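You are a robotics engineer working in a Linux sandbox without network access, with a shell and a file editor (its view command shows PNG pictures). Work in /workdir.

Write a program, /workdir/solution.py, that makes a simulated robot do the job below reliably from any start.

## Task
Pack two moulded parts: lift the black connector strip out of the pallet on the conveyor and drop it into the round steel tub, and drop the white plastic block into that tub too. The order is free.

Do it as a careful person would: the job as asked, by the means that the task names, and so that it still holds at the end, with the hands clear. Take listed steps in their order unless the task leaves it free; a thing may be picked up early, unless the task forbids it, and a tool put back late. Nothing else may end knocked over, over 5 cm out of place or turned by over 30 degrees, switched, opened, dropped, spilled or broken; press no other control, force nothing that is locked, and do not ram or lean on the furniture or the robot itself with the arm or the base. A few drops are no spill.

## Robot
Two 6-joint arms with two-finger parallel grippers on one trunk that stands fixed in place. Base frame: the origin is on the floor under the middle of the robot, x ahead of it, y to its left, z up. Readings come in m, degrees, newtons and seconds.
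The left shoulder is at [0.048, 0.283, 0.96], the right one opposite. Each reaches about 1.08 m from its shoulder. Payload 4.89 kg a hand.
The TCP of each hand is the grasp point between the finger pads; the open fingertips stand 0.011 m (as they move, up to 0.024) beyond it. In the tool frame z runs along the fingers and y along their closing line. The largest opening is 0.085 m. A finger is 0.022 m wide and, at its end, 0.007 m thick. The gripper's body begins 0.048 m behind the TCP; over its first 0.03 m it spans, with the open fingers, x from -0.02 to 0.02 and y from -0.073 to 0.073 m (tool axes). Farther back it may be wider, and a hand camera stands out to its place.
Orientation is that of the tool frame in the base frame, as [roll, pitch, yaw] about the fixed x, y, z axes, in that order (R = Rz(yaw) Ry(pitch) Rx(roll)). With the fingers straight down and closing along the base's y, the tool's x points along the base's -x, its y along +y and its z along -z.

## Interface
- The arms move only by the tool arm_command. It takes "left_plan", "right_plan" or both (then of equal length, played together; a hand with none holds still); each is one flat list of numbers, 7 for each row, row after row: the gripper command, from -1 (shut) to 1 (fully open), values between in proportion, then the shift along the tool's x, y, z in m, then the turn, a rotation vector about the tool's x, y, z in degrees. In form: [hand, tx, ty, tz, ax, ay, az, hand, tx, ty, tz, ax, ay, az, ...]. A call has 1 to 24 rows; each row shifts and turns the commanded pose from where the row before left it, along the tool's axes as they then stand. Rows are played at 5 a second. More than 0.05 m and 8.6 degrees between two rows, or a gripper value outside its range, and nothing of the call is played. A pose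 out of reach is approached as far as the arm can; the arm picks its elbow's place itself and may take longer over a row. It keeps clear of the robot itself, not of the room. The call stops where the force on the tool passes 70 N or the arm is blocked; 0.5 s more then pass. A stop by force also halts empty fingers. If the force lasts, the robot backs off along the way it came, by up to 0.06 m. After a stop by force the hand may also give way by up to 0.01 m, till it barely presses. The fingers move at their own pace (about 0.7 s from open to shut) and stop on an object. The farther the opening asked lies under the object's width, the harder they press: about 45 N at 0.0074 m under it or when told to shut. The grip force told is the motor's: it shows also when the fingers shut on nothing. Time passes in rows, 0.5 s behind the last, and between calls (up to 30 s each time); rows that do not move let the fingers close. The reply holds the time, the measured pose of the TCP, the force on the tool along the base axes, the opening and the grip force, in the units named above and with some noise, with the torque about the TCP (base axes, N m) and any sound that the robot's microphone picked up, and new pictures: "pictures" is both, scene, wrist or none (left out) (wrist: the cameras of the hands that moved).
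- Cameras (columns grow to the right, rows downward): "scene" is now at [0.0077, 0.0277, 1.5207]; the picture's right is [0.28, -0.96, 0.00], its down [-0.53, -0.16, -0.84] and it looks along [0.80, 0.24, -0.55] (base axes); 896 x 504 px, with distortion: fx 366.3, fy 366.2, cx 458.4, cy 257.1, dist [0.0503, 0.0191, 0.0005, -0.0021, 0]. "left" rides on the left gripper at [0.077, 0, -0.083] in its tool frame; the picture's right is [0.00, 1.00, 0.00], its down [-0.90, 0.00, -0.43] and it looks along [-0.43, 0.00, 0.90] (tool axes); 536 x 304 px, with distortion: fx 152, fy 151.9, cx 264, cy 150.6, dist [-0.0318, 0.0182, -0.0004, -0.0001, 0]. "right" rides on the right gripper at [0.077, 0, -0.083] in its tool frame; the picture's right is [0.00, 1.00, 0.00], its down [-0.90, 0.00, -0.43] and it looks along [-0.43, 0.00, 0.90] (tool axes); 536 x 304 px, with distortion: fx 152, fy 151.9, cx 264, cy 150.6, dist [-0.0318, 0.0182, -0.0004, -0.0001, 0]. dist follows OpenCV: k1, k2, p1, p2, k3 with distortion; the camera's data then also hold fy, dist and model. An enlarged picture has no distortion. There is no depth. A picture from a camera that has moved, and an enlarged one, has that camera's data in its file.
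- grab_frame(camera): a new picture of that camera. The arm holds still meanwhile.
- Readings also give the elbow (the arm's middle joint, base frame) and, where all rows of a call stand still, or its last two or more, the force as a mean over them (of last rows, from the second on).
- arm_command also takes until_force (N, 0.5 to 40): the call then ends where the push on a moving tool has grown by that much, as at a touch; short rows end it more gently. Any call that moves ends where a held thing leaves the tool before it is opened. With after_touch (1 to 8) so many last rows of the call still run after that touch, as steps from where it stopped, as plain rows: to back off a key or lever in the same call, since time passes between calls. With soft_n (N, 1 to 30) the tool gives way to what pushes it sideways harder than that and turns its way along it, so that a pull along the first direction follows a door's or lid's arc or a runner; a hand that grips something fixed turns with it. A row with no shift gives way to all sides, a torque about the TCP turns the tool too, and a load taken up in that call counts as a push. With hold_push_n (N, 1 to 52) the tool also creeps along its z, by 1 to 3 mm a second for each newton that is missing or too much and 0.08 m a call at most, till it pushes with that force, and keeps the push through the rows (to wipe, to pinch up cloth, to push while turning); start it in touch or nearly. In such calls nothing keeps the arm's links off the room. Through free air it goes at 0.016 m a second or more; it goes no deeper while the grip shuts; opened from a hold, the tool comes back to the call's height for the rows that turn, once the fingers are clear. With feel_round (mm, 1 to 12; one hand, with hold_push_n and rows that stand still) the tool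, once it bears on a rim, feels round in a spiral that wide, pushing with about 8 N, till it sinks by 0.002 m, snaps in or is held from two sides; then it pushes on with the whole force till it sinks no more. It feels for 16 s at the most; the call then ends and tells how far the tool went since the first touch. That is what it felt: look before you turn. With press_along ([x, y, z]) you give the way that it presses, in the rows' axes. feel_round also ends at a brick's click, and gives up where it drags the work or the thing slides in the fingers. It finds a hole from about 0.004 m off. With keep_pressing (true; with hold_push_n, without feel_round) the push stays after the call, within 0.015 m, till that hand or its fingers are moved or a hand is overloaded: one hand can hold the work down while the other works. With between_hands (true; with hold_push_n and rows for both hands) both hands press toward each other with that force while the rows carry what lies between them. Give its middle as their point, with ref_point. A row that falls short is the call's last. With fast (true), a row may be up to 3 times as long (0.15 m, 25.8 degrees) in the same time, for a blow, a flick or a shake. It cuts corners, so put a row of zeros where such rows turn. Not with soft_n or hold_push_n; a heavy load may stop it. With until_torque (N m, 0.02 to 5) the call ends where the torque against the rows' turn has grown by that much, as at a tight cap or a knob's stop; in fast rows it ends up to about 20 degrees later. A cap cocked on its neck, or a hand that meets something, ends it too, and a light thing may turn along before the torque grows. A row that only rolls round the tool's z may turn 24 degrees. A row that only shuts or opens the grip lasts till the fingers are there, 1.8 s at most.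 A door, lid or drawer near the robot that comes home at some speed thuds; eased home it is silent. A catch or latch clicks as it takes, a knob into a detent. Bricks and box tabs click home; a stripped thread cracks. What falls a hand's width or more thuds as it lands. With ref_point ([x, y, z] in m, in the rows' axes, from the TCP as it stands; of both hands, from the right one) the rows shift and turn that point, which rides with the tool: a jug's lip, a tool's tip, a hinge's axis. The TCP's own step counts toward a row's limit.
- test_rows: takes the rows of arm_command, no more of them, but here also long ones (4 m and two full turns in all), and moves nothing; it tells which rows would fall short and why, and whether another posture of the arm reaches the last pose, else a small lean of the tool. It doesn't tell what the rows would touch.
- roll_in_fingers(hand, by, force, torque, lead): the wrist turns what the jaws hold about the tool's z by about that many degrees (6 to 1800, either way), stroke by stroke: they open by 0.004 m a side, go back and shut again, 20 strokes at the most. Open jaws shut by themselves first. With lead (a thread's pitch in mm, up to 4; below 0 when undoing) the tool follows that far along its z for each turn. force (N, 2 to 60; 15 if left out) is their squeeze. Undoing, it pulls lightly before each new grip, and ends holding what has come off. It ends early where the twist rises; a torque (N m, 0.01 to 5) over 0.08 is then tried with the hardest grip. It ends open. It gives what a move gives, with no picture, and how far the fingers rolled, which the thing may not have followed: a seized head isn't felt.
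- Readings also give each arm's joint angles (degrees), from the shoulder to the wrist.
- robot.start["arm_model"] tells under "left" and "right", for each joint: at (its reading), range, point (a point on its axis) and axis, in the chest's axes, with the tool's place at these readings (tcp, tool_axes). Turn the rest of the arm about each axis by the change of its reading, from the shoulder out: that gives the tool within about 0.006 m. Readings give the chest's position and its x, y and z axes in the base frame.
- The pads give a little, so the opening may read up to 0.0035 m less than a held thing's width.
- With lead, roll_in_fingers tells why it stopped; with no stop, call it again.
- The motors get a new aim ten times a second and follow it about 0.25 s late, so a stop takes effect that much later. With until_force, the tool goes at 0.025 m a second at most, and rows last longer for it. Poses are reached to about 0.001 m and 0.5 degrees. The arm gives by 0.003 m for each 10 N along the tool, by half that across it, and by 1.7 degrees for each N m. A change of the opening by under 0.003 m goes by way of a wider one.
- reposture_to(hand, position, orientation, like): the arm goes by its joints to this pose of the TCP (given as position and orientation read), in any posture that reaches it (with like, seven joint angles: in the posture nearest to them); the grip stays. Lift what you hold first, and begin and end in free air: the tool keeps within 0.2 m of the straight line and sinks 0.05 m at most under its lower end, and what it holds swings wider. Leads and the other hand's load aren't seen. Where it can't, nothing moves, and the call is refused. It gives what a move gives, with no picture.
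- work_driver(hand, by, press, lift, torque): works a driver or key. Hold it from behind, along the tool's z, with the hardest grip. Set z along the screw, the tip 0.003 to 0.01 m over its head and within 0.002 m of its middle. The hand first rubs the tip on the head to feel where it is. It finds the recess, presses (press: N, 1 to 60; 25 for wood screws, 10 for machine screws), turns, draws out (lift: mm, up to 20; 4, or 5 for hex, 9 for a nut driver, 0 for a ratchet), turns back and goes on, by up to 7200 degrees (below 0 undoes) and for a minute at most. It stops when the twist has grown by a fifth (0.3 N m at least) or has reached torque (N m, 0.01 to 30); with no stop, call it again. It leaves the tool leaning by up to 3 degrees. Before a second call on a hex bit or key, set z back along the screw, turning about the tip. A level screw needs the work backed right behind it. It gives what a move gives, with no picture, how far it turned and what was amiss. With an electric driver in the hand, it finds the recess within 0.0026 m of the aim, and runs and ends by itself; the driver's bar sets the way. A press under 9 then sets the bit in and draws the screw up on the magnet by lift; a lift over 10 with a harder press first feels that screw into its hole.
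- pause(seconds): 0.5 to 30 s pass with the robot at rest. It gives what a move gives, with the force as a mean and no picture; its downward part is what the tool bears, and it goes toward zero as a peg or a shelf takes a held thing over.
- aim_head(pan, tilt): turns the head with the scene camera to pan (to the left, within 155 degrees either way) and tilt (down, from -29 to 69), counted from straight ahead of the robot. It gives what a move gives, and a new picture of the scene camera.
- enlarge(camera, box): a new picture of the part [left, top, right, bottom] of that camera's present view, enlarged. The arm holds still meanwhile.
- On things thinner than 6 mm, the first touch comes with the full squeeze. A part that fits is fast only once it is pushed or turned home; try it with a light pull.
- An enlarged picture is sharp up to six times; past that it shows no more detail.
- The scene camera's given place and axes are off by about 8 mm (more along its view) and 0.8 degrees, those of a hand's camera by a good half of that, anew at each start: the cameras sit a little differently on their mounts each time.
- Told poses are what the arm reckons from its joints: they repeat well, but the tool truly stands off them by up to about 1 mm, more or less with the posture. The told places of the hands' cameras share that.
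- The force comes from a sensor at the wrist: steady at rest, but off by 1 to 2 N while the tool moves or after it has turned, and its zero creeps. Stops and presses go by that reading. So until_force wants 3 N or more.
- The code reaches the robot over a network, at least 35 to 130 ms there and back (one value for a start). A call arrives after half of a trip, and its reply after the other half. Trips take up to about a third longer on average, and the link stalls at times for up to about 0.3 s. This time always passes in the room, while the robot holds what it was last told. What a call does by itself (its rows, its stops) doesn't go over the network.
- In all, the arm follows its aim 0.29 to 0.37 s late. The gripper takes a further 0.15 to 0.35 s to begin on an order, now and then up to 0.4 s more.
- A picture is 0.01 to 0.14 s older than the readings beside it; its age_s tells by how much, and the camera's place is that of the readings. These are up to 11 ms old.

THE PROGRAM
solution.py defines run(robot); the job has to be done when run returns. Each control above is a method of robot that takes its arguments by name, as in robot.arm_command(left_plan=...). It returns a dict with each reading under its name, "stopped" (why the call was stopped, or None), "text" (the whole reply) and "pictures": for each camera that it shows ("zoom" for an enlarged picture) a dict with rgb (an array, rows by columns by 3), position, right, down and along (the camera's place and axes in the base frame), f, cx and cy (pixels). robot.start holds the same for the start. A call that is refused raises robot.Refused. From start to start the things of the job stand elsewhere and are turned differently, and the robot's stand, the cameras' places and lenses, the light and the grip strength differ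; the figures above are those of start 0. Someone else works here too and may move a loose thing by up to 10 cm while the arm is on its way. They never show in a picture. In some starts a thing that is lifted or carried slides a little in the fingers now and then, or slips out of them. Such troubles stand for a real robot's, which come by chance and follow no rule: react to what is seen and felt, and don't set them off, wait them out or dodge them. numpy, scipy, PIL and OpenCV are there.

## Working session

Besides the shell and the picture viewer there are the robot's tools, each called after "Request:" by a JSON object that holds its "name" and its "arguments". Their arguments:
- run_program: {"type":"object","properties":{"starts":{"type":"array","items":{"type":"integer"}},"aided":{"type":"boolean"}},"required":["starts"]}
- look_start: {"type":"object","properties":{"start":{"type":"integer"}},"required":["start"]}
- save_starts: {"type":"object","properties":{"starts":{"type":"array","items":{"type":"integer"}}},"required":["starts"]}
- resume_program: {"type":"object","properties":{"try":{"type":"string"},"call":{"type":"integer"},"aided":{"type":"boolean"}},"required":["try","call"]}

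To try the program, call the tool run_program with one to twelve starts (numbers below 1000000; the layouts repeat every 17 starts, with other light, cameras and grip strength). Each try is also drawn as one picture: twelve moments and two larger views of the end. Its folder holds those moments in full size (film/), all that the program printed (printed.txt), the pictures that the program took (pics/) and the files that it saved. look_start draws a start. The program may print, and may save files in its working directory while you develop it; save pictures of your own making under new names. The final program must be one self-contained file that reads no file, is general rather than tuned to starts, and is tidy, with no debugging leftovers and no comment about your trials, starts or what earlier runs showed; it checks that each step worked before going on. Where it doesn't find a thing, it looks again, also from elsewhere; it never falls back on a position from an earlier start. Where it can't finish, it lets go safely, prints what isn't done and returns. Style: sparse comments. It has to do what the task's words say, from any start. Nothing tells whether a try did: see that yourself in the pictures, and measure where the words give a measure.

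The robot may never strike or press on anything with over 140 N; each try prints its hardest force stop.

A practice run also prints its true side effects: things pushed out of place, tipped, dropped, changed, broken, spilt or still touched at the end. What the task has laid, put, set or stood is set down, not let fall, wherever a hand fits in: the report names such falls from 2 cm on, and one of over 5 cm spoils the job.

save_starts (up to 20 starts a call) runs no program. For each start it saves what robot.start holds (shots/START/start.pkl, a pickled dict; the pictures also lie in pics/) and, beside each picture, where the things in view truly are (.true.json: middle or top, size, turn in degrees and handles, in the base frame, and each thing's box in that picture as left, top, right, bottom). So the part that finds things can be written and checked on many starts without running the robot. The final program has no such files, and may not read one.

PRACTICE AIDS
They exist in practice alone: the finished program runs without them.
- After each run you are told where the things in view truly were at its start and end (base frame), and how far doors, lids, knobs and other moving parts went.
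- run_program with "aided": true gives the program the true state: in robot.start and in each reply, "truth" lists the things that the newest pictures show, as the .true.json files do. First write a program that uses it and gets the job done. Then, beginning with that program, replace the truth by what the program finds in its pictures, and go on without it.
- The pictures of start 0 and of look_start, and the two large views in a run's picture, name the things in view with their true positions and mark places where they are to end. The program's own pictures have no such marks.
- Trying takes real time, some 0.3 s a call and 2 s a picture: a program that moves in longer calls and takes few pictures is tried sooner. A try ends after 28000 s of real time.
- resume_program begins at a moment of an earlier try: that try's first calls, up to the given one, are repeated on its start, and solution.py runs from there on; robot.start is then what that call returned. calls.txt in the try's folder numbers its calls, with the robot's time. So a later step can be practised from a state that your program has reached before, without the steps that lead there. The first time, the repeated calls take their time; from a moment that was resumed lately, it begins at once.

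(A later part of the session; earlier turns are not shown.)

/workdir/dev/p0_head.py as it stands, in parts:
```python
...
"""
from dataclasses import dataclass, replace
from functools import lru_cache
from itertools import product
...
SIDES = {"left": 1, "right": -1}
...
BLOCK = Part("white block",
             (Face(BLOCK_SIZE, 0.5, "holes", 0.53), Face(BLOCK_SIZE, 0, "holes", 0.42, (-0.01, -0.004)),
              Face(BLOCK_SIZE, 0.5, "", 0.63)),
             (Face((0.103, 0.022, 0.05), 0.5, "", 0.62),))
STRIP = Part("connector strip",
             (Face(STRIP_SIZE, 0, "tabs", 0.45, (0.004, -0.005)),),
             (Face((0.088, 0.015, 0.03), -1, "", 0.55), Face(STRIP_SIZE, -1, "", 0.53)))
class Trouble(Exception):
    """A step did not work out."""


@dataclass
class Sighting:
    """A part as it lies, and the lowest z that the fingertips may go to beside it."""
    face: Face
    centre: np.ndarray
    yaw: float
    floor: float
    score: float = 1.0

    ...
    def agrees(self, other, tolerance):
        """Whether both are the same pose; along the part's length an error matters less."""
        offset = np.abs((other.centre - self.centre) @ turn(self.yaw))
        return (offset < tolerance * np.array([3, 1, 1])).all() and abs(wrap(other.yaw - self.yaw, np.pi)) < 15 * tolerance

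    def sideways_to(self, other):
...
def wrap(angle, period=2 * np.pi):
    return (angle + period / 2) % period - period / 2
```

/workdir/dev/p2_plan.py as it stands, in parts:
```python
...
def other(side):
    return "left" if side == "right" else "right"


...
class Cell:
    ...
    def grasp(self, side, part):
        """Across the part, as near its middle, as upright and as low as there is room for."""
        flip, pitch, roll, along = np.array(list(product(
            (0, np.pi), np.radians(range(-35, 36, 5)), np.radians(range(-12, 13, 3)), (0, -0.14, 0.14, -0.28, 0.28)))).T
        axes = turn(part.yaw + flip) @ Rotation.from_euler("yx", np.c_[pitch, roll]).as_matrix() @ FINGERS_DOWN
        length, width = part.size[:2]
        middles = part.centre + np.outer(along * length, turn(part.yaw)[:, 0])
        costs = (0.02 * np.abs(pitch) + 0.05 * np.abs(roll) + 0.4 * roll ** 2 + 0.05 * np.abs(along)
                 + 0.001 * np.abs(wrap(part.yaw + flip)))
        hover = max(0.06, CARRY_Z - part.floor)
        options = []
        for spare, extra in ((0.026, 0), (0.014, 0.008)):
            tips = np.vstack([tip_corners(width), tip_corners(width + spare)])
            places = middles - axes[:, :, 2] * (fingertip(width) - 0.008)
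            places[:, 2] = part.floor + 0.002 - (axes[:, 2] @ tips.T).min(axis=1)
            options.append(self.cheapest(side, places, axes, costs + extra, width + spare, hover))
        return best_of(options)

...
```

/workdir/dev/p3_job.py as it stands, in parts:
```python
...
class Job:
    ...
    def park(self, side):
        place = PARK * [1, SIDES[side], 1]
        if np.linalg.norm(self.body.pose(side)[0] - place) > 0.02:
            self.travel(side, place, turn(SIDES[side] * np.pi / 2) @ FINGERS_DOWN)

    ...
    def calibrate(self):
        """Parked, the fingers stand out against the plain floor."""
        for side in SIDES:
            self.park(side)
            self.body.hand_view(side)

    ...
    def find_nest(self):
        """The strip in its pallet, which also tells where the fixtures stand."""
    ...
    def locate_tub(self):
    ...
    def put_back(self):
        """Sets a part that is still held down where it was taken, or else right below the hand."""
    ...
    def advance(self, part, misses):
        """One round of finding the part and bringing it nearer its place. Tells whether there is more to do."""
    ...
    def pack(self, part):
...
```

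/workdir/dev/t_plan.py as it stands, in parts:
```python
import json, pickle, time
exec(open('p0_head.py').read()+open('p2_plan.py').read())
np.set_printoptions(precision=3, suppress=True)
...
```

```bash
cd /workdir/dev; cat p3_job.py
```

```text
# ---------------------------------------------------------------- acting

class Body:
    """The robot's controls, in the base frame."""

    def __init__(self, robot):
        self.robot, self.reading = robot, robot.start
        self.grip = dict.fromkeys(SIDES, 1.0)
        self.head = None
        self.mounts = {side: Mount() for side in SIDES}
        for side, mount in self.mounts.items():
            mount.learn(robot.start["pictures"][side], *self.pose(side), self.opening(side))

    def call(self, control, **arguments):
        try:
            return getattr(self.robot, control)(**arguments)
        except self.robot.Refused as refusal:
            raise Trouble(f"{control} was refused: {refusal}") from refusal

    def pose(self, side):
        angles = self.reading[side + "_orientation"]
        return np.array(self.reading[side + "_position"]), Rotation.from_euler("xyz", angles, degrees=True).as_matrix()

    def opening(self, side):
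        return self.reading[side + "_opening"]

    def play(self, side, rows, **options):
        """Plays the rows and tells whether all of them ran."""
        for first in range(0, len(rows), 24):
            plan = [float(value) for row in rows[first:first + 24] for value in (self.grip[side], *row)]
            self.reading = self.call("arm_command", **{side + "_plan": plan}, **options)
            if self.reading["stopped"]:
                return False
        return True

    def follow(self, side, poses, **options):
        place, axes = self.pose(side)
        rows = []
        for next_place, next_axes in poses:
            rows.append([*(next_place - place) @ axes, *Rotation.from_matrix(axes.T @ next_axes).as_rotvec(True)])
            place, axes = next_place, next_axes
        return self.play(side, rows, **options) and np.linalg.norm(self.pose(side)[0] - place) < 0.01

    def straight(self, side, place, step=0.015, **options):
        start, axes = self.pose(side)
        count = int(np.linalg.norm(place - start) / step) + 1
        return self.follow(side, [(p, axes) for p in np.linspace(start, place, count + 1)[1:]], **options)

    def set_fingers(self, side, opening):
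        grip = 2 * min(opening / MAX_OPENING, 1) - 1
        if abs(grip - self.grip[side]) > 0.05:
            self.grip[side] = grip
            self.play(side, [np.zeros(6)])

    def hand_view(self, side):
        camera = self.call("grab_frame", camera=side)["pictures"][side]
        place, axes = self.pose(side)
        if self.grip[side] > 0:
            self.mounts[side].learn(camera, place, axes, self.opening(side))
        balls = hand_balls(self.opening(side))[4:]
        return dict(camera, position=camera["position"] + axes @ self.mounts[side].offset(),
                    hand=np.c_[place + balls[:, :3] @ axes.T, balls[:, 3]])

    def head_view(self, target, half_width):
        if self.head is None:
            self.reading = self.call("aim_head", pan=0, tilt=35)
            self.head = self.reading["pictures"]["scene"]
        size = np.array(self.head["rgb"].shape[1::-1])
        half = size * min(0.5, half_width * self.head["f"] / np.linalg.norm(target - self.head["position"]) / size[0])
        middle = np.clip(project(self.head, target), half, size - half)
        box = [int(value) for value in (*(middle - half), *(middle + half))]
        return self.call("enlarge", camera="scene", box=box)["pictures"]["zoom"]


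@dataclass
class Holding:
    part: Part
    seen: Sighting
    grasp: Move


class Job:
    def __init__(self, robot):
        self.body, self.cell = Body(robot), Cell()
        self.held = None
        self.last_seen = {}
        self.in_tub = {}
        self.tub_shifted = False
        self.outcome = dict.fromkeys((BLOCK, STRIP), "NOT in the tub")

    # moving

    def load(self, side):
        return self.held.grasp.load(self.held.seen) if self.held and self.held.grasp.side == side else None

    def check_hold(self):
        if self.held and self.body.opening(self.held.grasp.side) < self.held.seen.size[1] - 0.008:
            held, self.held = self.held, None
            below = self.body.pose(held.grasp.side)[0][:2]
            self.last_seen[held.part] = np.array([*below, BENCH_Z if self.cell.within(FREE_BENCH, below) else NEST_Z])
            raise Trouble(f"the {held.part.name} slipped out of the fingers")

    def travel(self, side, place, axes):
        poses = self.cell.path(side, self.body.pose(side), (place, axes), self.body.opening(side), self.load(side))
        arrived = self.body.follow(side, poses)
        self.check_hold()
        if not arrived:
            raise Trouble(f"the {side} arm did not get through: {self.body.reading['stopped']}")

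    def park(self, side):
        place = PARK * [1, SIDES[side], 1]
        if np.linalg.norm(self.body.pose(side)[0] - place) > 0.02:
            self.travel(side, place, turn(SIDES[side] * np.pi / 2) @ FINGERS_DOWN)

    def go_above(self, move):
        self.park(other(move.side))
        self.travel(move.side, move.above(), move.axes)

    # finding

    def calibrate(self):
        """Parked, the fingers stand out against the plain floor."""
        for side in SIDES:
            self.park(side)
            self.body.hand_view(side)

    def look_at(self, target):
        sides = [self.held.grasp.side] if self.held else SIDES
        moves = list(filter(None, (self.cell.viewpoint(side, target, self.load(side)) for side in sides)))
        if not moves:
            return None
        move = min(moves, key=lambda m: m.cost + 0.02 * np.linalg.norm(m.place - self.body.pose(m.side)[0]))
        self.go_above(move)
        if not self.held:
            self.body.set_fingers(move.side, MAX_OPENING)
        return self.body.hand_view(move.side)

    def glance(self, target, half_width):
        """A picture from the head, with the free arms out of its way."""
        for side in SIDES:
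            if self.load(side) is None:
                self.park(side)
        return self.body.head_view(target, half_width)

    def bench_spots(self, z):
        low, high = FREE_BENCH + self.cell.nest
        return [np.array([(low[0] + high[0]) / 2, y, z]) for y in np.linspace(high[1] - 0.12, low[1] + 0.12, 3)]

    def find_nest(self):
        """The strip in its pallet, which also tells where the fixtures stand."""
        spots = [np.array([0.85, y, NEST_Z]) for y in (0.3, 0.55, 0.05, -0.2)]

        def leads():
            for spot in spots:
                seen = find_strip_on_pallet(self.glance(spot, 0.26), spot, 0.25, 0.35)
                if seen:
                    self.cell.nest = seen.centre[:2]
                    yield seen.centre
            yield from spots[:2]

        for lead in leads():
            view = self.look_at(lead)
            seen = view and find_strip_on_pallet(view, lead, 0.15, 0.48)
            if seen:
                self.cell.nest, self.last_seen[STRIP] = seen.centre[:2], seen.centre
                return
            self.cell.nest = None
        raise Trouble("the pallet with the strip was not found")

    def locate_tub(self):
        spots = self.bench_spots(TUB_RIM_Z)

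        def leads():
            if self.cell.tub is not None:
                yield self.cell.tub
            found = find_tub(self.glance(spots[1], 0.5), spots[1], 0.45)
            if found is not None:
                self.cell.tub = found
                yield found
            yield from spots

        for lead in leads():
            view = self.look_at(np.array([*lead[:2], TUB_RIM_Z - 0.04]))
            found = view and find_tub(view, lead, 0.2)
            if found is not None:
                self.cell.tub = found
                return
        raise Trouble("the tub was not found")

    def tub_in_place(self, view):
        found = find_tub(view, self.cell.tub, 0.13)
        return found is not None and np.linalg.norm(found - self.cell.tub) < 0.011

    def locate(self, part):
        """Looks for the part from place to place, and then closer at whatever might be the part tipped over."""
        spots = self.bench_spots(BENCH_Z)

        def leads():
            if part in self.last_seen:
                yield self.last_seen[part]
            seen = find_part(self.glance(spots[1], 0.5), part.faces, spots[1], 0.45, self.cell.supports())
            if seen:
                yield seen.centre
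            yield np.array([*self.cell.nest, NEST_Z])
            yield np.array([*self.cell.tub, BENCH_Z])
            yield from (spots[0] + [x, 0.06, 0] for x in (0.12, -0.04))
            yield from spots[1:]

        hints = []
        for lead in leads():
            view = self.look_at(lead)
            if view is None:
                continue
            tub = find_tub(view, self.cell.tub, 0.13, 0.3)
            if tub is not None and np.linalg.norm(tub - self.cell.tub) > 0.018:
                self.cell.tub = tub
            seen = find_part(view, part.faces, lead, 0.2, self.cell.supports())
            if seen:
                return seen
            hints += [find_part(view, [face], lead, 0.2, self.cell.supports(0), 0.1) for face in part.vague_faces]

        hints = [hint for hint in hints if hint and (part not in self.in_tub or self.cell.in_tub(hint.centre[:2]))]
        while hints:
            lead = max(hints, key=lambda hint: hint.score).centre
            hints = [hint for hint in hints if np.linalg.norm(hint.centre - lead) > 0.04]
            view = self.look_at(lead)
            seen = view and find_part(view, part.faces + part.vague_faces, lead, 0.03, self.cell.supports(0))
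            if seen:
                return seen
        return None

    # handling

    def surface(self):
        """The height of what the next part comes to lie on in the tub."""
        return TUB_FLOOR_Z + sum(self.in_tub.values())

    def choose_grasp(self, seen, side=None):
        return (side and self.cell.direct(seen, [side], self.surface())
                or self.cell.direct(seen, SIDES, self.surface())
                or best_of(self.cell.grasp(s, seen) for s in SIDES))

    def line_up(self, part, seen):
        """Brings a hand over the part and corrects it till its own picture agrees. No grasp where none fits."""
        faces = part.faces if seen.face in part.faces else part.faces + part.vague_faces
        grasp = None
        for _ in range(5):
            self.last_seen[part] = seen.centre
            grasp = self.choose_grasp(seen, grasp and grasp.side)
            if grasp is None:
                return seen, None
            self.body.set_fingers(grasp.side, grasp.opening)
            self.go_above(grasp)
            view = self.body.hand_view(grasp.side)
            radius = 0.13 if seen.face in part.faces else 0.03
            before, seen = seen, find_part(view, faces, seen.centre, radius, self.cell.supports())
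            if seen is None:
                raise Trouble(f"the {part.name} is no longer where it was")
            if before.agrees(seen, 0.003):
                return seen, replace(grasp, place=grasp.place + before.sideways_to(seen))
        raise Trouble(f"the {part.name} could not be made out well enough")

    def close_on(self, seen, grasp):
        """Goes down around the part and grips it, if it is still between the fingers. Gives the grasp as made."""
        side = grasp.side
        if not self.body.straight(side, grasp.place, until_force=6):
            return None
        closer = find_face(self.body.hand_view(side), seen.face, seen.corners()[0, 2], seen.centre, 0.01)
        if closer.score < 0.6 * seen.face.least_score or not seen.agrees(closer, 0.007):
            return None
        grasp = replace(grasp, place=grasp.place + seen.sideways_to(closer))
        self.body.straight(side, grasp.place, until_force=6)
        self.body.set_fingers(side, 0)
        if abs(self.body.opening(side) + 0.001 - seen.size[1]) < 0.005:
            return replace(seen, centre=seen.centre + seen.sideways_to(closer)), grasp
        self.body.set_fingers(side, grasp.opening)
        return None

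    def pick(self, part, seen, grasp):
        gripped = self.close_on(seen, grasp)
        if gripped is None:
            self.body.straight(grasp.side, grasp.above())
            raise Trouble(f"the fingers missed the {part.name}")
        self.held = Holding(part, *gripped)
        free = self.body.straight(grasp.side, self.cell.lifted(self.held.grasp, self.load(grasp.side)), until_force=15)
        self.check_hold()
        if not free:
            raise Trouble(f"the {part.name} does not come free")

    def draw_out(self, press, shift):
        """Slides a part over the bench with the fingertips pressed lightly on its top."""
        side = press.side
        self.body.set_fingers(side, PRESS_OPENING)
        self.go_above(press)
        self.body.straight(side, press.place - 0.008 * UP, until_force=4)
        place, axes = self.body.pose(side)
        if abs(place[2] - press.place[2]) < 0.007:
            self.body.straight(side, place + shift, step=0.004, hold_push_n=7, press_along=(-UP @ axes).tolist())
        self.body.straight(side, self.body.pose(side)[0] + press.hover * UP)

    def draw_tub(self, hold, shift):
        side = hold.side
        self.body.set_fingers(side, RIM_OPENING)
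        self.go_above(hold)
        if self.body.straight(side, hold.place, until_force=6):
            self.tub_shifted = True
            self.body.set_fingers(side, 0)
            self.body.straight(side, hold.place + shift, until_force=20)
            self.body.set_fingers(side, RIM_OPENING)
        self.body.straight(side, self.body.pose(side)[0] + hold.hover * UP)
        self.locate_tub()

    def make_room(self, part, seen):
        """For a part that the fingers do not get around: slides it into the open, or once the tub a little aside."""
        press, shift = self.cell.slide(seen)
        if press:
            return self.draw_out(press, shift)
        hold, shift = (None, None) if self.tub_shifted else self.cell.shift_tub(seen)
        if hold:
            return self.draw_tub(hold, shift)
        raise Trouble(f"no hand gets at the {part.name}")

    def lower_and_open(self, move, slack):
        """Goes down till the pose or a touch, and lets go unless the touch came more than slack too early."""
        self.body.straight(move.side, move.place, until_force=5)
        down = self.body.pose(move.side)[0][2] - move.place[2] < slack
        try:
            self.check_hold()
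            if down:
                self.body.set_fingers(move.side, move.opening)
                self.held = None
        finally:
            self.body.straight(move.side, move.above())
        return down

    def deliver(self):
        """Lets the held part go in the tub, or sets it down for the other arm."""
        part, seen, side = self.held.part, self.held.seen, self.held.grasp.side
        load, confirmed = self.load(side), False
        for _ in range(4):
            move = self.cell.release(side, self.body.pose(side)[1], load, seen.size[1], self.surface())
            if move:
                self.go_above(move)
                # A touch just under the rim is taken for the contents only once a second look has confirmed the tub.
                slack = max(move.hover - RIM_GAP - (0.005 if confirmed else 0.025), 0.004)
                if (confirmed or self.tub_in_place(self.body.hand_view(side))) and self.lower_and_open(move, slack):
                    self.last_seen[part] = np.array([*self.cell.tub, BENCH_Z])
                    self.in_tub[part] = seen.size[2]
                    return
            else:
                move, laid = self.cell.pass_on(side, self.held.grasp.axes, load, seen, self.surface())
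                if move is None:
                    raise Trouble("neither arm gets to the tub")
                self.go_above(move)
                if self.lower_and_open(move, 0.015):
                    self.last_seen[part] = laid.centre
                    return
            before = self.cell.tub
            self.locate_tub()
            confirmed = np.linalg.norm(self.cell.tub - before) < 0.011
        raise Trouble(f"the {part.name} could not be lowered into the tub")

    def put_back(self):
        """Sets a part that is still held down where it was taken, or else right below the hand."""
        if not self.held:
            return
        move = self.held.grasp
        try:
            self.go_above(move)
        except Trouble:
            place, axes = self.body.pose(move.side)
            move = replace(move, place=np.array([*place[:2], BENCH_Z]), axes=axes, hover=place[2] - BENCH_Z)
        if self.held:
            self.lower_and_open(move, np.inf)

    def advance(self, part, misses):
        """One round of finding the part and bringing it nearer its place. Tells whether there is more to do."""
        self.put_back()
        seen = self.locate(part)
        if seen is None:
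            self.outcome[part] = "let go in the tub, but not made out there" if part in self.in_tub else "NOT found"
            return False
        if self.cell.in_tub(seen.centre[:2]) and seen.centre[2] < TUB_RIM_Z:
            self.in_tub[part], self.outcome[part] = seen.size[2], "in the tub"
            return False
        self.in_tub.pop(part, None)
        seen, grasp = self.line_up(part, seen)
        stuck = seen.floor == BENCH_Z and sum(seen.agrees(miss, 0.007) for miss in misses) % 3 == 2
        misses.append(seen)
        if grasp is None or stuck:
            self.make_room(part, seen)
        else:
            self.pick(part, seen, grasp)
            misses.clear()
            self.deliver()
        return True

    def pack(self, part):
        misses = []
        for _ in range(12):
            try:
                if not self.advance(part, misses):
                    return
            except Trouble as trouble:
                print(f"{part.name}: {trouble}")

    def run(self):
        steps = [lambda: (self.calibrate(), self.find_nest(), self.locate_tub(), self.pack(BLOCK), self.pack(STRIP)),
                 self.put_back, lambda: self.park("left"), lambda: self.park("right")]
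        for step in steps:
            try:
                step()
            except Trouble as trouble:
                print(trouble)
        for part, outcome in self.outcome.items():
            print(f"{part.name}: {outcome}")


def run(robot):
    Job(robot).run()
```

```bash
cd /workdir; ls runs | tail -30; d=$(ls -d runs/010*69*); ls $d $d/pics | head -80; cat $d/printed.txt | head -50; cat dev/d_spy.py dev/d_drop.py
```

```text
008_start36
008_start37
008_start38
008_start41
008_start42
008_start43
008_start44
008_start45
009_start51
009_start52
009_start53
009_start54
009_start55
009_start56
009_start57
009_start58
009_start60
009_start61
009_start62
009_start63
010_start68
010_start69
010_start74
010_start75
010_start77
010_start78
010_start79
010_start81
010_start82
010_start83
runs/010_start69:
calls.txt
film
film.png
log.txt
pics
printed.txt
solution.py
v01.pkl
v02.pkl
v03.pkl
v04.pkl
v05.pkl
v06.pkl
v07.pkl
v08.pkl
v09.pkl
v10.pkl
v11.pkl
v12.pkl
v13.pkl
v14.pkl
v15.pkl
v16.pkl
v17.pkl
v18.pkl
v19.pkl
v20.pkl
v21.pkl
v22.pkl
v23.pkl
v24.pkl
v25.pkl
v26.pkl
v27.pkl

runs/010_start69/pics:
000_left.json
000_left.png
000_right.json
000_right.png
000_scene.json
000_scene.png
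002_left.json
002_left.png
005_right.json
005_right.png
006_scene.json
006_scene.png
007_zoom.json
007_zoom.png
009_left.json
009_left.png
012_zoom.json
012_zoom.png
015_left.json
015_left.png
018_zoom.json
018_zoom.png
021_right.json
021_right.png
028_left.json
028_left.png
031_left.json
031_left.png
038_left.json
038_left.png
042_left.json
042_left.png
045_left.json
045_left.png
051_left.json
051_left.png
059_left.json
059_left.png
062_left.json
062_left.png
065_left.json
065_left.png
068_left.json
block: the block slipped out of the fingers; strip: the strip slipped out of the fingers; block: in the tub; strip: NOT found


# dev: logging only
import pickle, sys
_known = {}
_views = []
def _note(rep):
    for t in rep.get("truth", []) or []:
        _known[t["name"].split()[-1]] = t
def _keep(view):
    if not _views or _views[-1] is not view:
        _views.append(view)
        pickle.dump(dict(view=view, truth=dict(_known)), open(f"v{len(_views):02d}.pkl", "wb"))
    return f"v{len(_views):02d}"
_ff, _ft = find_face, find_tub
def find_face(view, face, support, near, radius, *a, **k):
    r = _ff(view, face, support, near, radius, *a, **k)
    if r.score > 0:
        n = "block" if face.size[0] > 0.1 else "strip"; t = _known.get(n)
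        e = "" if t is None else "err %s yaw %.0f" % (((r.centre - t["centre"]) @ turn(np.radians(t["yaw"])) * 1000).round().astype(int), np.degrees(wrap(r.yaw - np.radians(t["yaw"]), np.pi)))
        print("      F", _keep(view), n, face.marks or "plain", face.tone, face.size[2], "sup %.3f" % support, "score %.2f" % r.score, "OK" if r.score > face.least_score else "--", r.centre.round(3), e)
    return r
def find_tub(view, near, radius, least_score=0.18):
    r = _ft(view, near, radius, least_score); t = _known.get("tub")
    print("      T", _keep(view), None if r is None else r.round(3), "" if r is None or t is None else "err %.0f" % (1000 * np.linalg.norm(r - t["centre"][:2])))
    return r
class _Spy:
    def __init__(s, r): s.r = r; s.start = r.start; s.Refused = r.Refused; _note(r.start); s.last = None
    def __getattr__(s, n):
        def call(**kw):
            rep = getattr(s.r, n)(**kw); _note(rep)
            if n == "arm_command":
                h = "left" if "left_plan" in kw else "right"
                print("  ", rep["clock"], h[0], len(kw[h + "_plan"]) // 7, rep[h + "_position"], rep[h + "_opening"], rep[h + "_ft_force"], (rep["stopped"] or "")[:150], [l for l in rep["text"].split("\n") if "sound" in l or "heard" in l] or "")
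            elif rep.get("truth"):
                now = [(k, t["centre"], t["yaw"], t["tilt"]) for k, t in _known.items() if k in ("block", "strip", "tub")]
                if now != s.last: print("      truth", now)
                s.last = now
            return rep
        return call
for _n in ("draw_out", "draw_tub"):
    def _w(self, *a, _f=getattr(Job, _n), _n=_n):
        print(_n, a[0].side, a[1].round(3)); return _f(self, *a)
    setattr(Job, _n, _w)
def run(robot):
    out = sys.stdout
    sys.stdout = open("log.txt", "w")
    try:
        job = Job(_Spy(robot)); job.run()
        print("      mounts", [(m.offset() * 1000).round(1) for m in job.body.mounts.values()])
    finally:
        sys.stdout.close(); sys.stdout = out
        from itertools import groupby
        print("; ".join(k.strip().replace("connector ", "").replace("white ", "") + (f" x{n}" if n > 1 else "") for k, n in ((k, len(list(g))) for k, g in groupby(l for l in open("log.txt") if l[0] != " "))))


# dev: fault injection, lets the part go somewhere along a carry
_rng = np.random.default_rng()
_budget = {"white block": 0, "connector strip": 1}
_travel = Job.travel
def _dropping_travel(self, side, place, axes):
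    if self.load(side) is not None and _budget[self.held.part.name] > 0 and np.linalg.norm(place - self.body.pose(side)[0]) > 0.1:
        _budget[self.held.part.name] -= 1
        b = self.body
        poses = self.cell.path(side, b.pose(side), (place, axes), b.opening(side), self.load(side))
        k = int(_rng.integers(0, max(1, int(len(poses) * 0.8))))
        if self.held.part is STRIP:
            lim = _rng.uniform(0.05, 0.12); k = next((i for i, q in enumerate(poses) if q[0][1] < self.cell.nest[1] - lim), 0)
        p, a = b.pose(side); rows = []
        for i, (p1, a1) in enumerate(poses[:k + 3]):
            g = -1 if i < k else 2 * (self.held.seen.size[1] + 0.02) / MAX_OPENING - 1
            rows.append([g, *(p1 - p) @ a, *Rotation.from_matrix(a.T @ a1).as_rotvec(True)]); p, a = p1, a1
        for i in range(0, len(rows), 24):
            b.reading = b.robot.arm_command(**{side + "_plan": [float(v) for r in rows[i:i + 24] for v in r]})
        b.play(side, [np.zeros(6)] * 2)
        self.check_hold()
    _travel(self, side, place, axes)
Job.travel = _dropping_travel
```

```bash
cd /workdir; d=runs/010_start69; grep -v "^   [0-9]" $d/log.txt | awk '/strip slipped/{f=1} f' | grep -v "sup 0.980\|sup 0.825" | cut -c1-200 | head -70; ls $d/pics | grep png | tail -15
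```

```text
connector strip: the connector strip slipped out of the fingers
      truth [('strip', [1.012, 0.13, 0.815], -58.0, 90), ('tub', [0.862, 0.157, 0.838], -19.0, 0), ('block', [0.863, 0.157, 0.815], 121.0, 0)]
      T v17 [0.862 0.157] err 1
      F v17 strip tabs 0 0.015 sup 0.800 score 0.31 -- [0.887 0.156 0.808] err [-89 -92  -7] yaw -1
      F v17 strip plain -1 0.03 sup 0.800 score 0.37 -- [0.892 0.257 0.815] err [-171  -35    0] yaw 67
      F v17 strip plain -1 0.015 sup 0.800 score 0.39 -- [0.886 0.259 0.808] err [-176  -38   -7] yaw 46
      F v18 strip tabs 0 0.015 sup 0.800 score 0.24 -- [0.876 0.135 0.808] err [ -76 -113   -7] yaw -1
      T v19 [0.861 0.159] err 2
      F v19 strip tabs 0 0.015 sup 0.800 score 0.28 -- [0.976 0.241 0.808] err [-113   28   -7] yaw 59
      F v19 strip plain -1 0.03 sup 0.800 score 0.37 -- [0.859 0.233 0.815] err [-169  -75    0] yaw 53
      F v19 strip plain -1 0.015 sup 0.800 score 0.32 -- [0.852 0.23  0.808] err [-170  -83   -7] yaw 62
      T v20 [0.863 0.157] err 1
      F v20 strip tabs 0 0.015 sup 0.800 score 0.31 -- [0.888 0.159 0.808] err [-90 -90  -7] yaw -1
      F v20 strip plain -1 0.03 sup 0.800 score 0.45 -- [1.029 0.239 0.815] err [-83  73   0] yaw -24
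      F v20 strip plain -1 0.015 sup 0.800 score 0.35 -- [1.044 0.256 0.808] err [-90  94  -7] yaw -38
      T v21 [0.863 0.158] err 1
      F v21 strip tabs 0 0.015 sup 0.800 score 0.21 -- [0.876 0.172 0.808] err [-107  -94   -7] yaw -1
      F v21 strip plain -1 0.03 sup 0.800 score 0.46 -- [0.893 0.259 0.815] err [-172  -32    0] yaw 56
      F v21 strip plain -1 0.015 sup 0.800 score 0.38 -- [0.878 0.258 0.808] err [-180  -46   -7] yaw 66
      T v22 [0.862 0.157] err 0
      F v22 strip tabs 0 0.015 sup 0.800 score 0.32 -- [0.888 0.156 0.808] err [-88 -91  -7] yaw 0
      F v22 strip plain -1 0.03 sup 0.800 score 0.36 -- [0.877 0.254 0.815] err [-177  -48    0] yaw 49
      F v22 strip plain -1 0.015 sup 0.800 score 0.38 -- [0.881 0.261 0.808] err [-180  -42   -7] yaw 51
      T v23 None 
      F v23 strip tabs 0 0.015 sup 0.800 score 0.22 -- [ 0.99  -0.077  0.808] err [ 165 -128   -7] yaw 58
      F v23 strip plain -1 0.03 sup 0.800 score 0.39 -- [0.872 0.08  0.815] err [ -32 -145    0] yaw 76
      F v23 strip plain -1 0.015 sup 0.800 score 0.32 -- [0.875 0.084 0.808] err [ -34 -140   -7] yaw 78
      T v24 None 
      F v24 strip tabs 0 0.015 sup 0.800 score 0.19 -- [ 0.998 -0.454  0.808] err [ 488 -321   -7] yaw -67
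      F v24 strip plain -1 0.03 sup 0.800 score 0.47 -- [ 1.035 -0.439  0.815] err [ 494 -282    0] yaw -33
      F v24 strip plain -1 0.015 sup 0.800 score 0.36 -- [ 0.926 -0.489  0.808] err [ 480 -401   -7] yaw 57
      F v25 strip tabs 0 0.015 sup 0.800 score 0.15 -- [ 1.014 -0.441  0.808] err [ 485 -301   -7] yaw 7
      F v25 strip plain -1 0.03 sup 0.800 score 0.43 -- [ 1.04  -0.444  0.815] err [ 501 -280    0] yaw -30
      F v25 strip plain -1 0.015 sup 0.800 score 0.34 -- [ 1.044 -0.446  0.808] err [ 506 -278   -7] yaw -30
      F v26 strip tabs 0 0.015 sup 0.800 score 0.19 -- [0.901 0.229 0.808] err [-143  -42   -7] yaw 41
      F v26 strip plain -1 0.03 sup 0.800 score 0.43 -- [0.881 0.261 0.815] err [-180  -42    0] yaw 63
      F v26 strip plain -1 0.015 sup 0.800 score 0.40 -- [0.887 0.263 0.808] err [-179  -35   -7] yaw 59
      F v27 strip tabs 0 0.015 sup 0.800 score 0.22 -- [0.998 0.231 0.808] err [-93  42  -7] yaw 42
      F v27 strip plain -1 0.03 sup 0.800 score 0.43 -- [1.035 0.246 0.815] err [-86  81   0] yaw -27
      F v27 strip plain -1 0.015 sup 0.800 score 0.35 -- [1.037 0.246 0.808] err [-85  83  -7] yaw -33
white block: in the tub
connector strip: NOT found
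      mounts [array([-1.,  1., -4.]), array([ 4.,  1., -5.])]
059_left.png
062_left.png
065_left.png
068_left.png
078_left.png
081_zoom.png
084_left.png
086_left.png
089_left.png
091_left.png
094_left.png
099_right.png
101_right.png
105_left.png
107_left.png
```

```bash
cd /workdir; python3 -c "
import cv2,numpy as np
d='runs/010_start69/pics/'
ims=[cv2.imread(d+n+'_left.png') for n in ('078','086','089','091')]
im=np.vstack([np.hstack(ims[:2]),np.hstack(ims[2:])])
cv2.imwrite('/tmp/a.png',cv2.resize(im,None,fx=1.5,fy=1.5))
"
```

```text
(no output)
```

View /tmp/a.png

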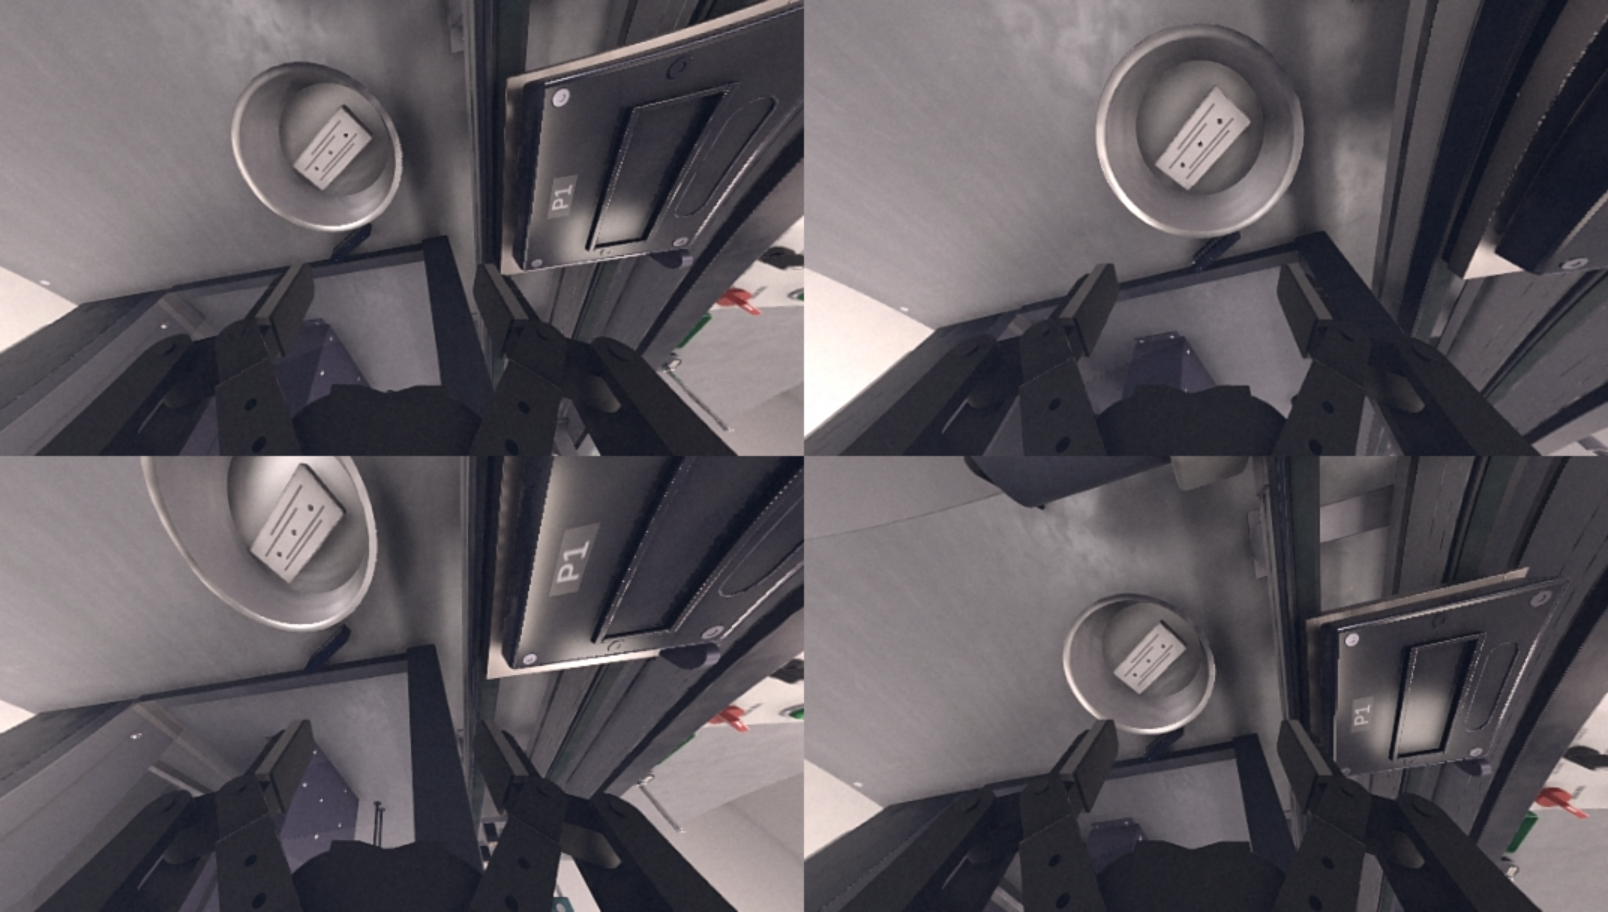

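```bash
cd /workdir/dev; python3 - <<'EOF'
import re
p0=open('p0_head.py').read(); p2=open('p2_plan.py').read(); p3=open('p3_job.py').read()
p0=p0.replace("from dataclasses import dataclass, replace\n","from contextlib import contextmanager\nfrom dataclasses import dataclass, replace\n")
p0=p0.replace('''        return (offset < tolerance * np.array([3, 1, 1])).all() and abs(wrap(other.yaw - self.yaw, np.pi)) < 15 * tolerance
''','''        angle = abs(wrap(other.yaw - self.yaw, np.pi))
        return (offset < tolerance * np.array([3, 1, 1])).all() and angle < 15 * tolerance
''')
p0=p0.replace('''    """A step did not work out."""

''','''    """A step did not work out."""


@contextmanager
def trouble_reported():
    try:
        yield
    except Trouble as trouble:
        print(trouble)

''')
p2=p2.replace('''        flip, pitch, roll, along = np.array(list(product(
            (0, np.pi), np.radians(range(-35, 36, 5)), np.radians(range(-12, 13, 3)), (0, -0.14, 0.14, -0.28, 0.28)))).T
''','''        flip, pitch, roll, along = np.array(list(product(
            (0, np.pi), np.radians(range(-35, 36, 5)), np.radians(range(-12, 13, 3)),
            (0, -0.14, 0.14, -0.28, 0.28)))).T
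''')
old=p3[p3.index("    def pack(self, part):"):p3.index("def run(robot):")]
new='''    def pack(self, part):
        misses = []
        for _ in range(12):
            with trouble_reported():
                if not self.advance(part, misses):
                    return

    def run(self):
        with trouble_reported():
            self.calibrate()
            self.find_nest()
            self.locate_tub()
            self.pack(BLOCK)
            self.pack(STRIP)
        with trouble_reported():
            self.put_back()
        for side in SIDES:
            with trouble_reported():
                self.park(side)
        for part, outcome in self.outcome.items():
            print(f"{part.name}: {outcome}")


'''
p3=p3.replace(old,new)
open('p0_head.py','w').write(p0); open('p2_plan.py','w').write(p2); open('p3_job.py','w').write(p3)
EOF
cat p0_head.py p1_vision.py p2_plan.py p3_job.py > ../solution.py
cd ..; awk 'length>120{print FILENAME": "FNR": "length}' solution.py; python3 -m pyflakes solution.py; python3 -m pycodestyle --max-line-length=120 solution.py 2>&1 | head; python3 - <<'EOF'
import ast,re,collections
src=open('/workdir/solution.py').read()
t=ast.parse(src)
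names=set()
for n in ast.walk(t):
    if isinstance(n,(ast.FunctionDef,ast.ClassDef)): names.add(n.name)
    if isinstance(n,ast.Name) and isinstance(n.ctx,ast.Store): names.add(n.id)
    if isinstance(n,ast.Attribute) and isinstance(n.ctx,ast.Store): names.add(n.attr)
    if isinstance(n,ast.arg): names.add(n.arg)
for n in sorted(names):
    if len(re.findall(r'\b'+n+r'\b',src))<2: print('once:',n)
EOF
grep -n "truth\|open(\|pickle" solution.py; wc -l solution.py; ls shots | head -30
```

```text
python3.13: No module named pycodestyle
932:    def lower_and_open(self, move, slack):
955:                if (confirmed or self.tub_in_place(self.body.hand_view(side))) and self.lower_and_open(move, slack):
964:                if self.lower_and_open(move, 0.015):
983:            self.lower_and_open(move, np.inf)
1031 solution.py
0
1
10
11
12
13
14
15
16
2
3
4
5
6
7
8
9
python3.13: No module named pyflakes
```

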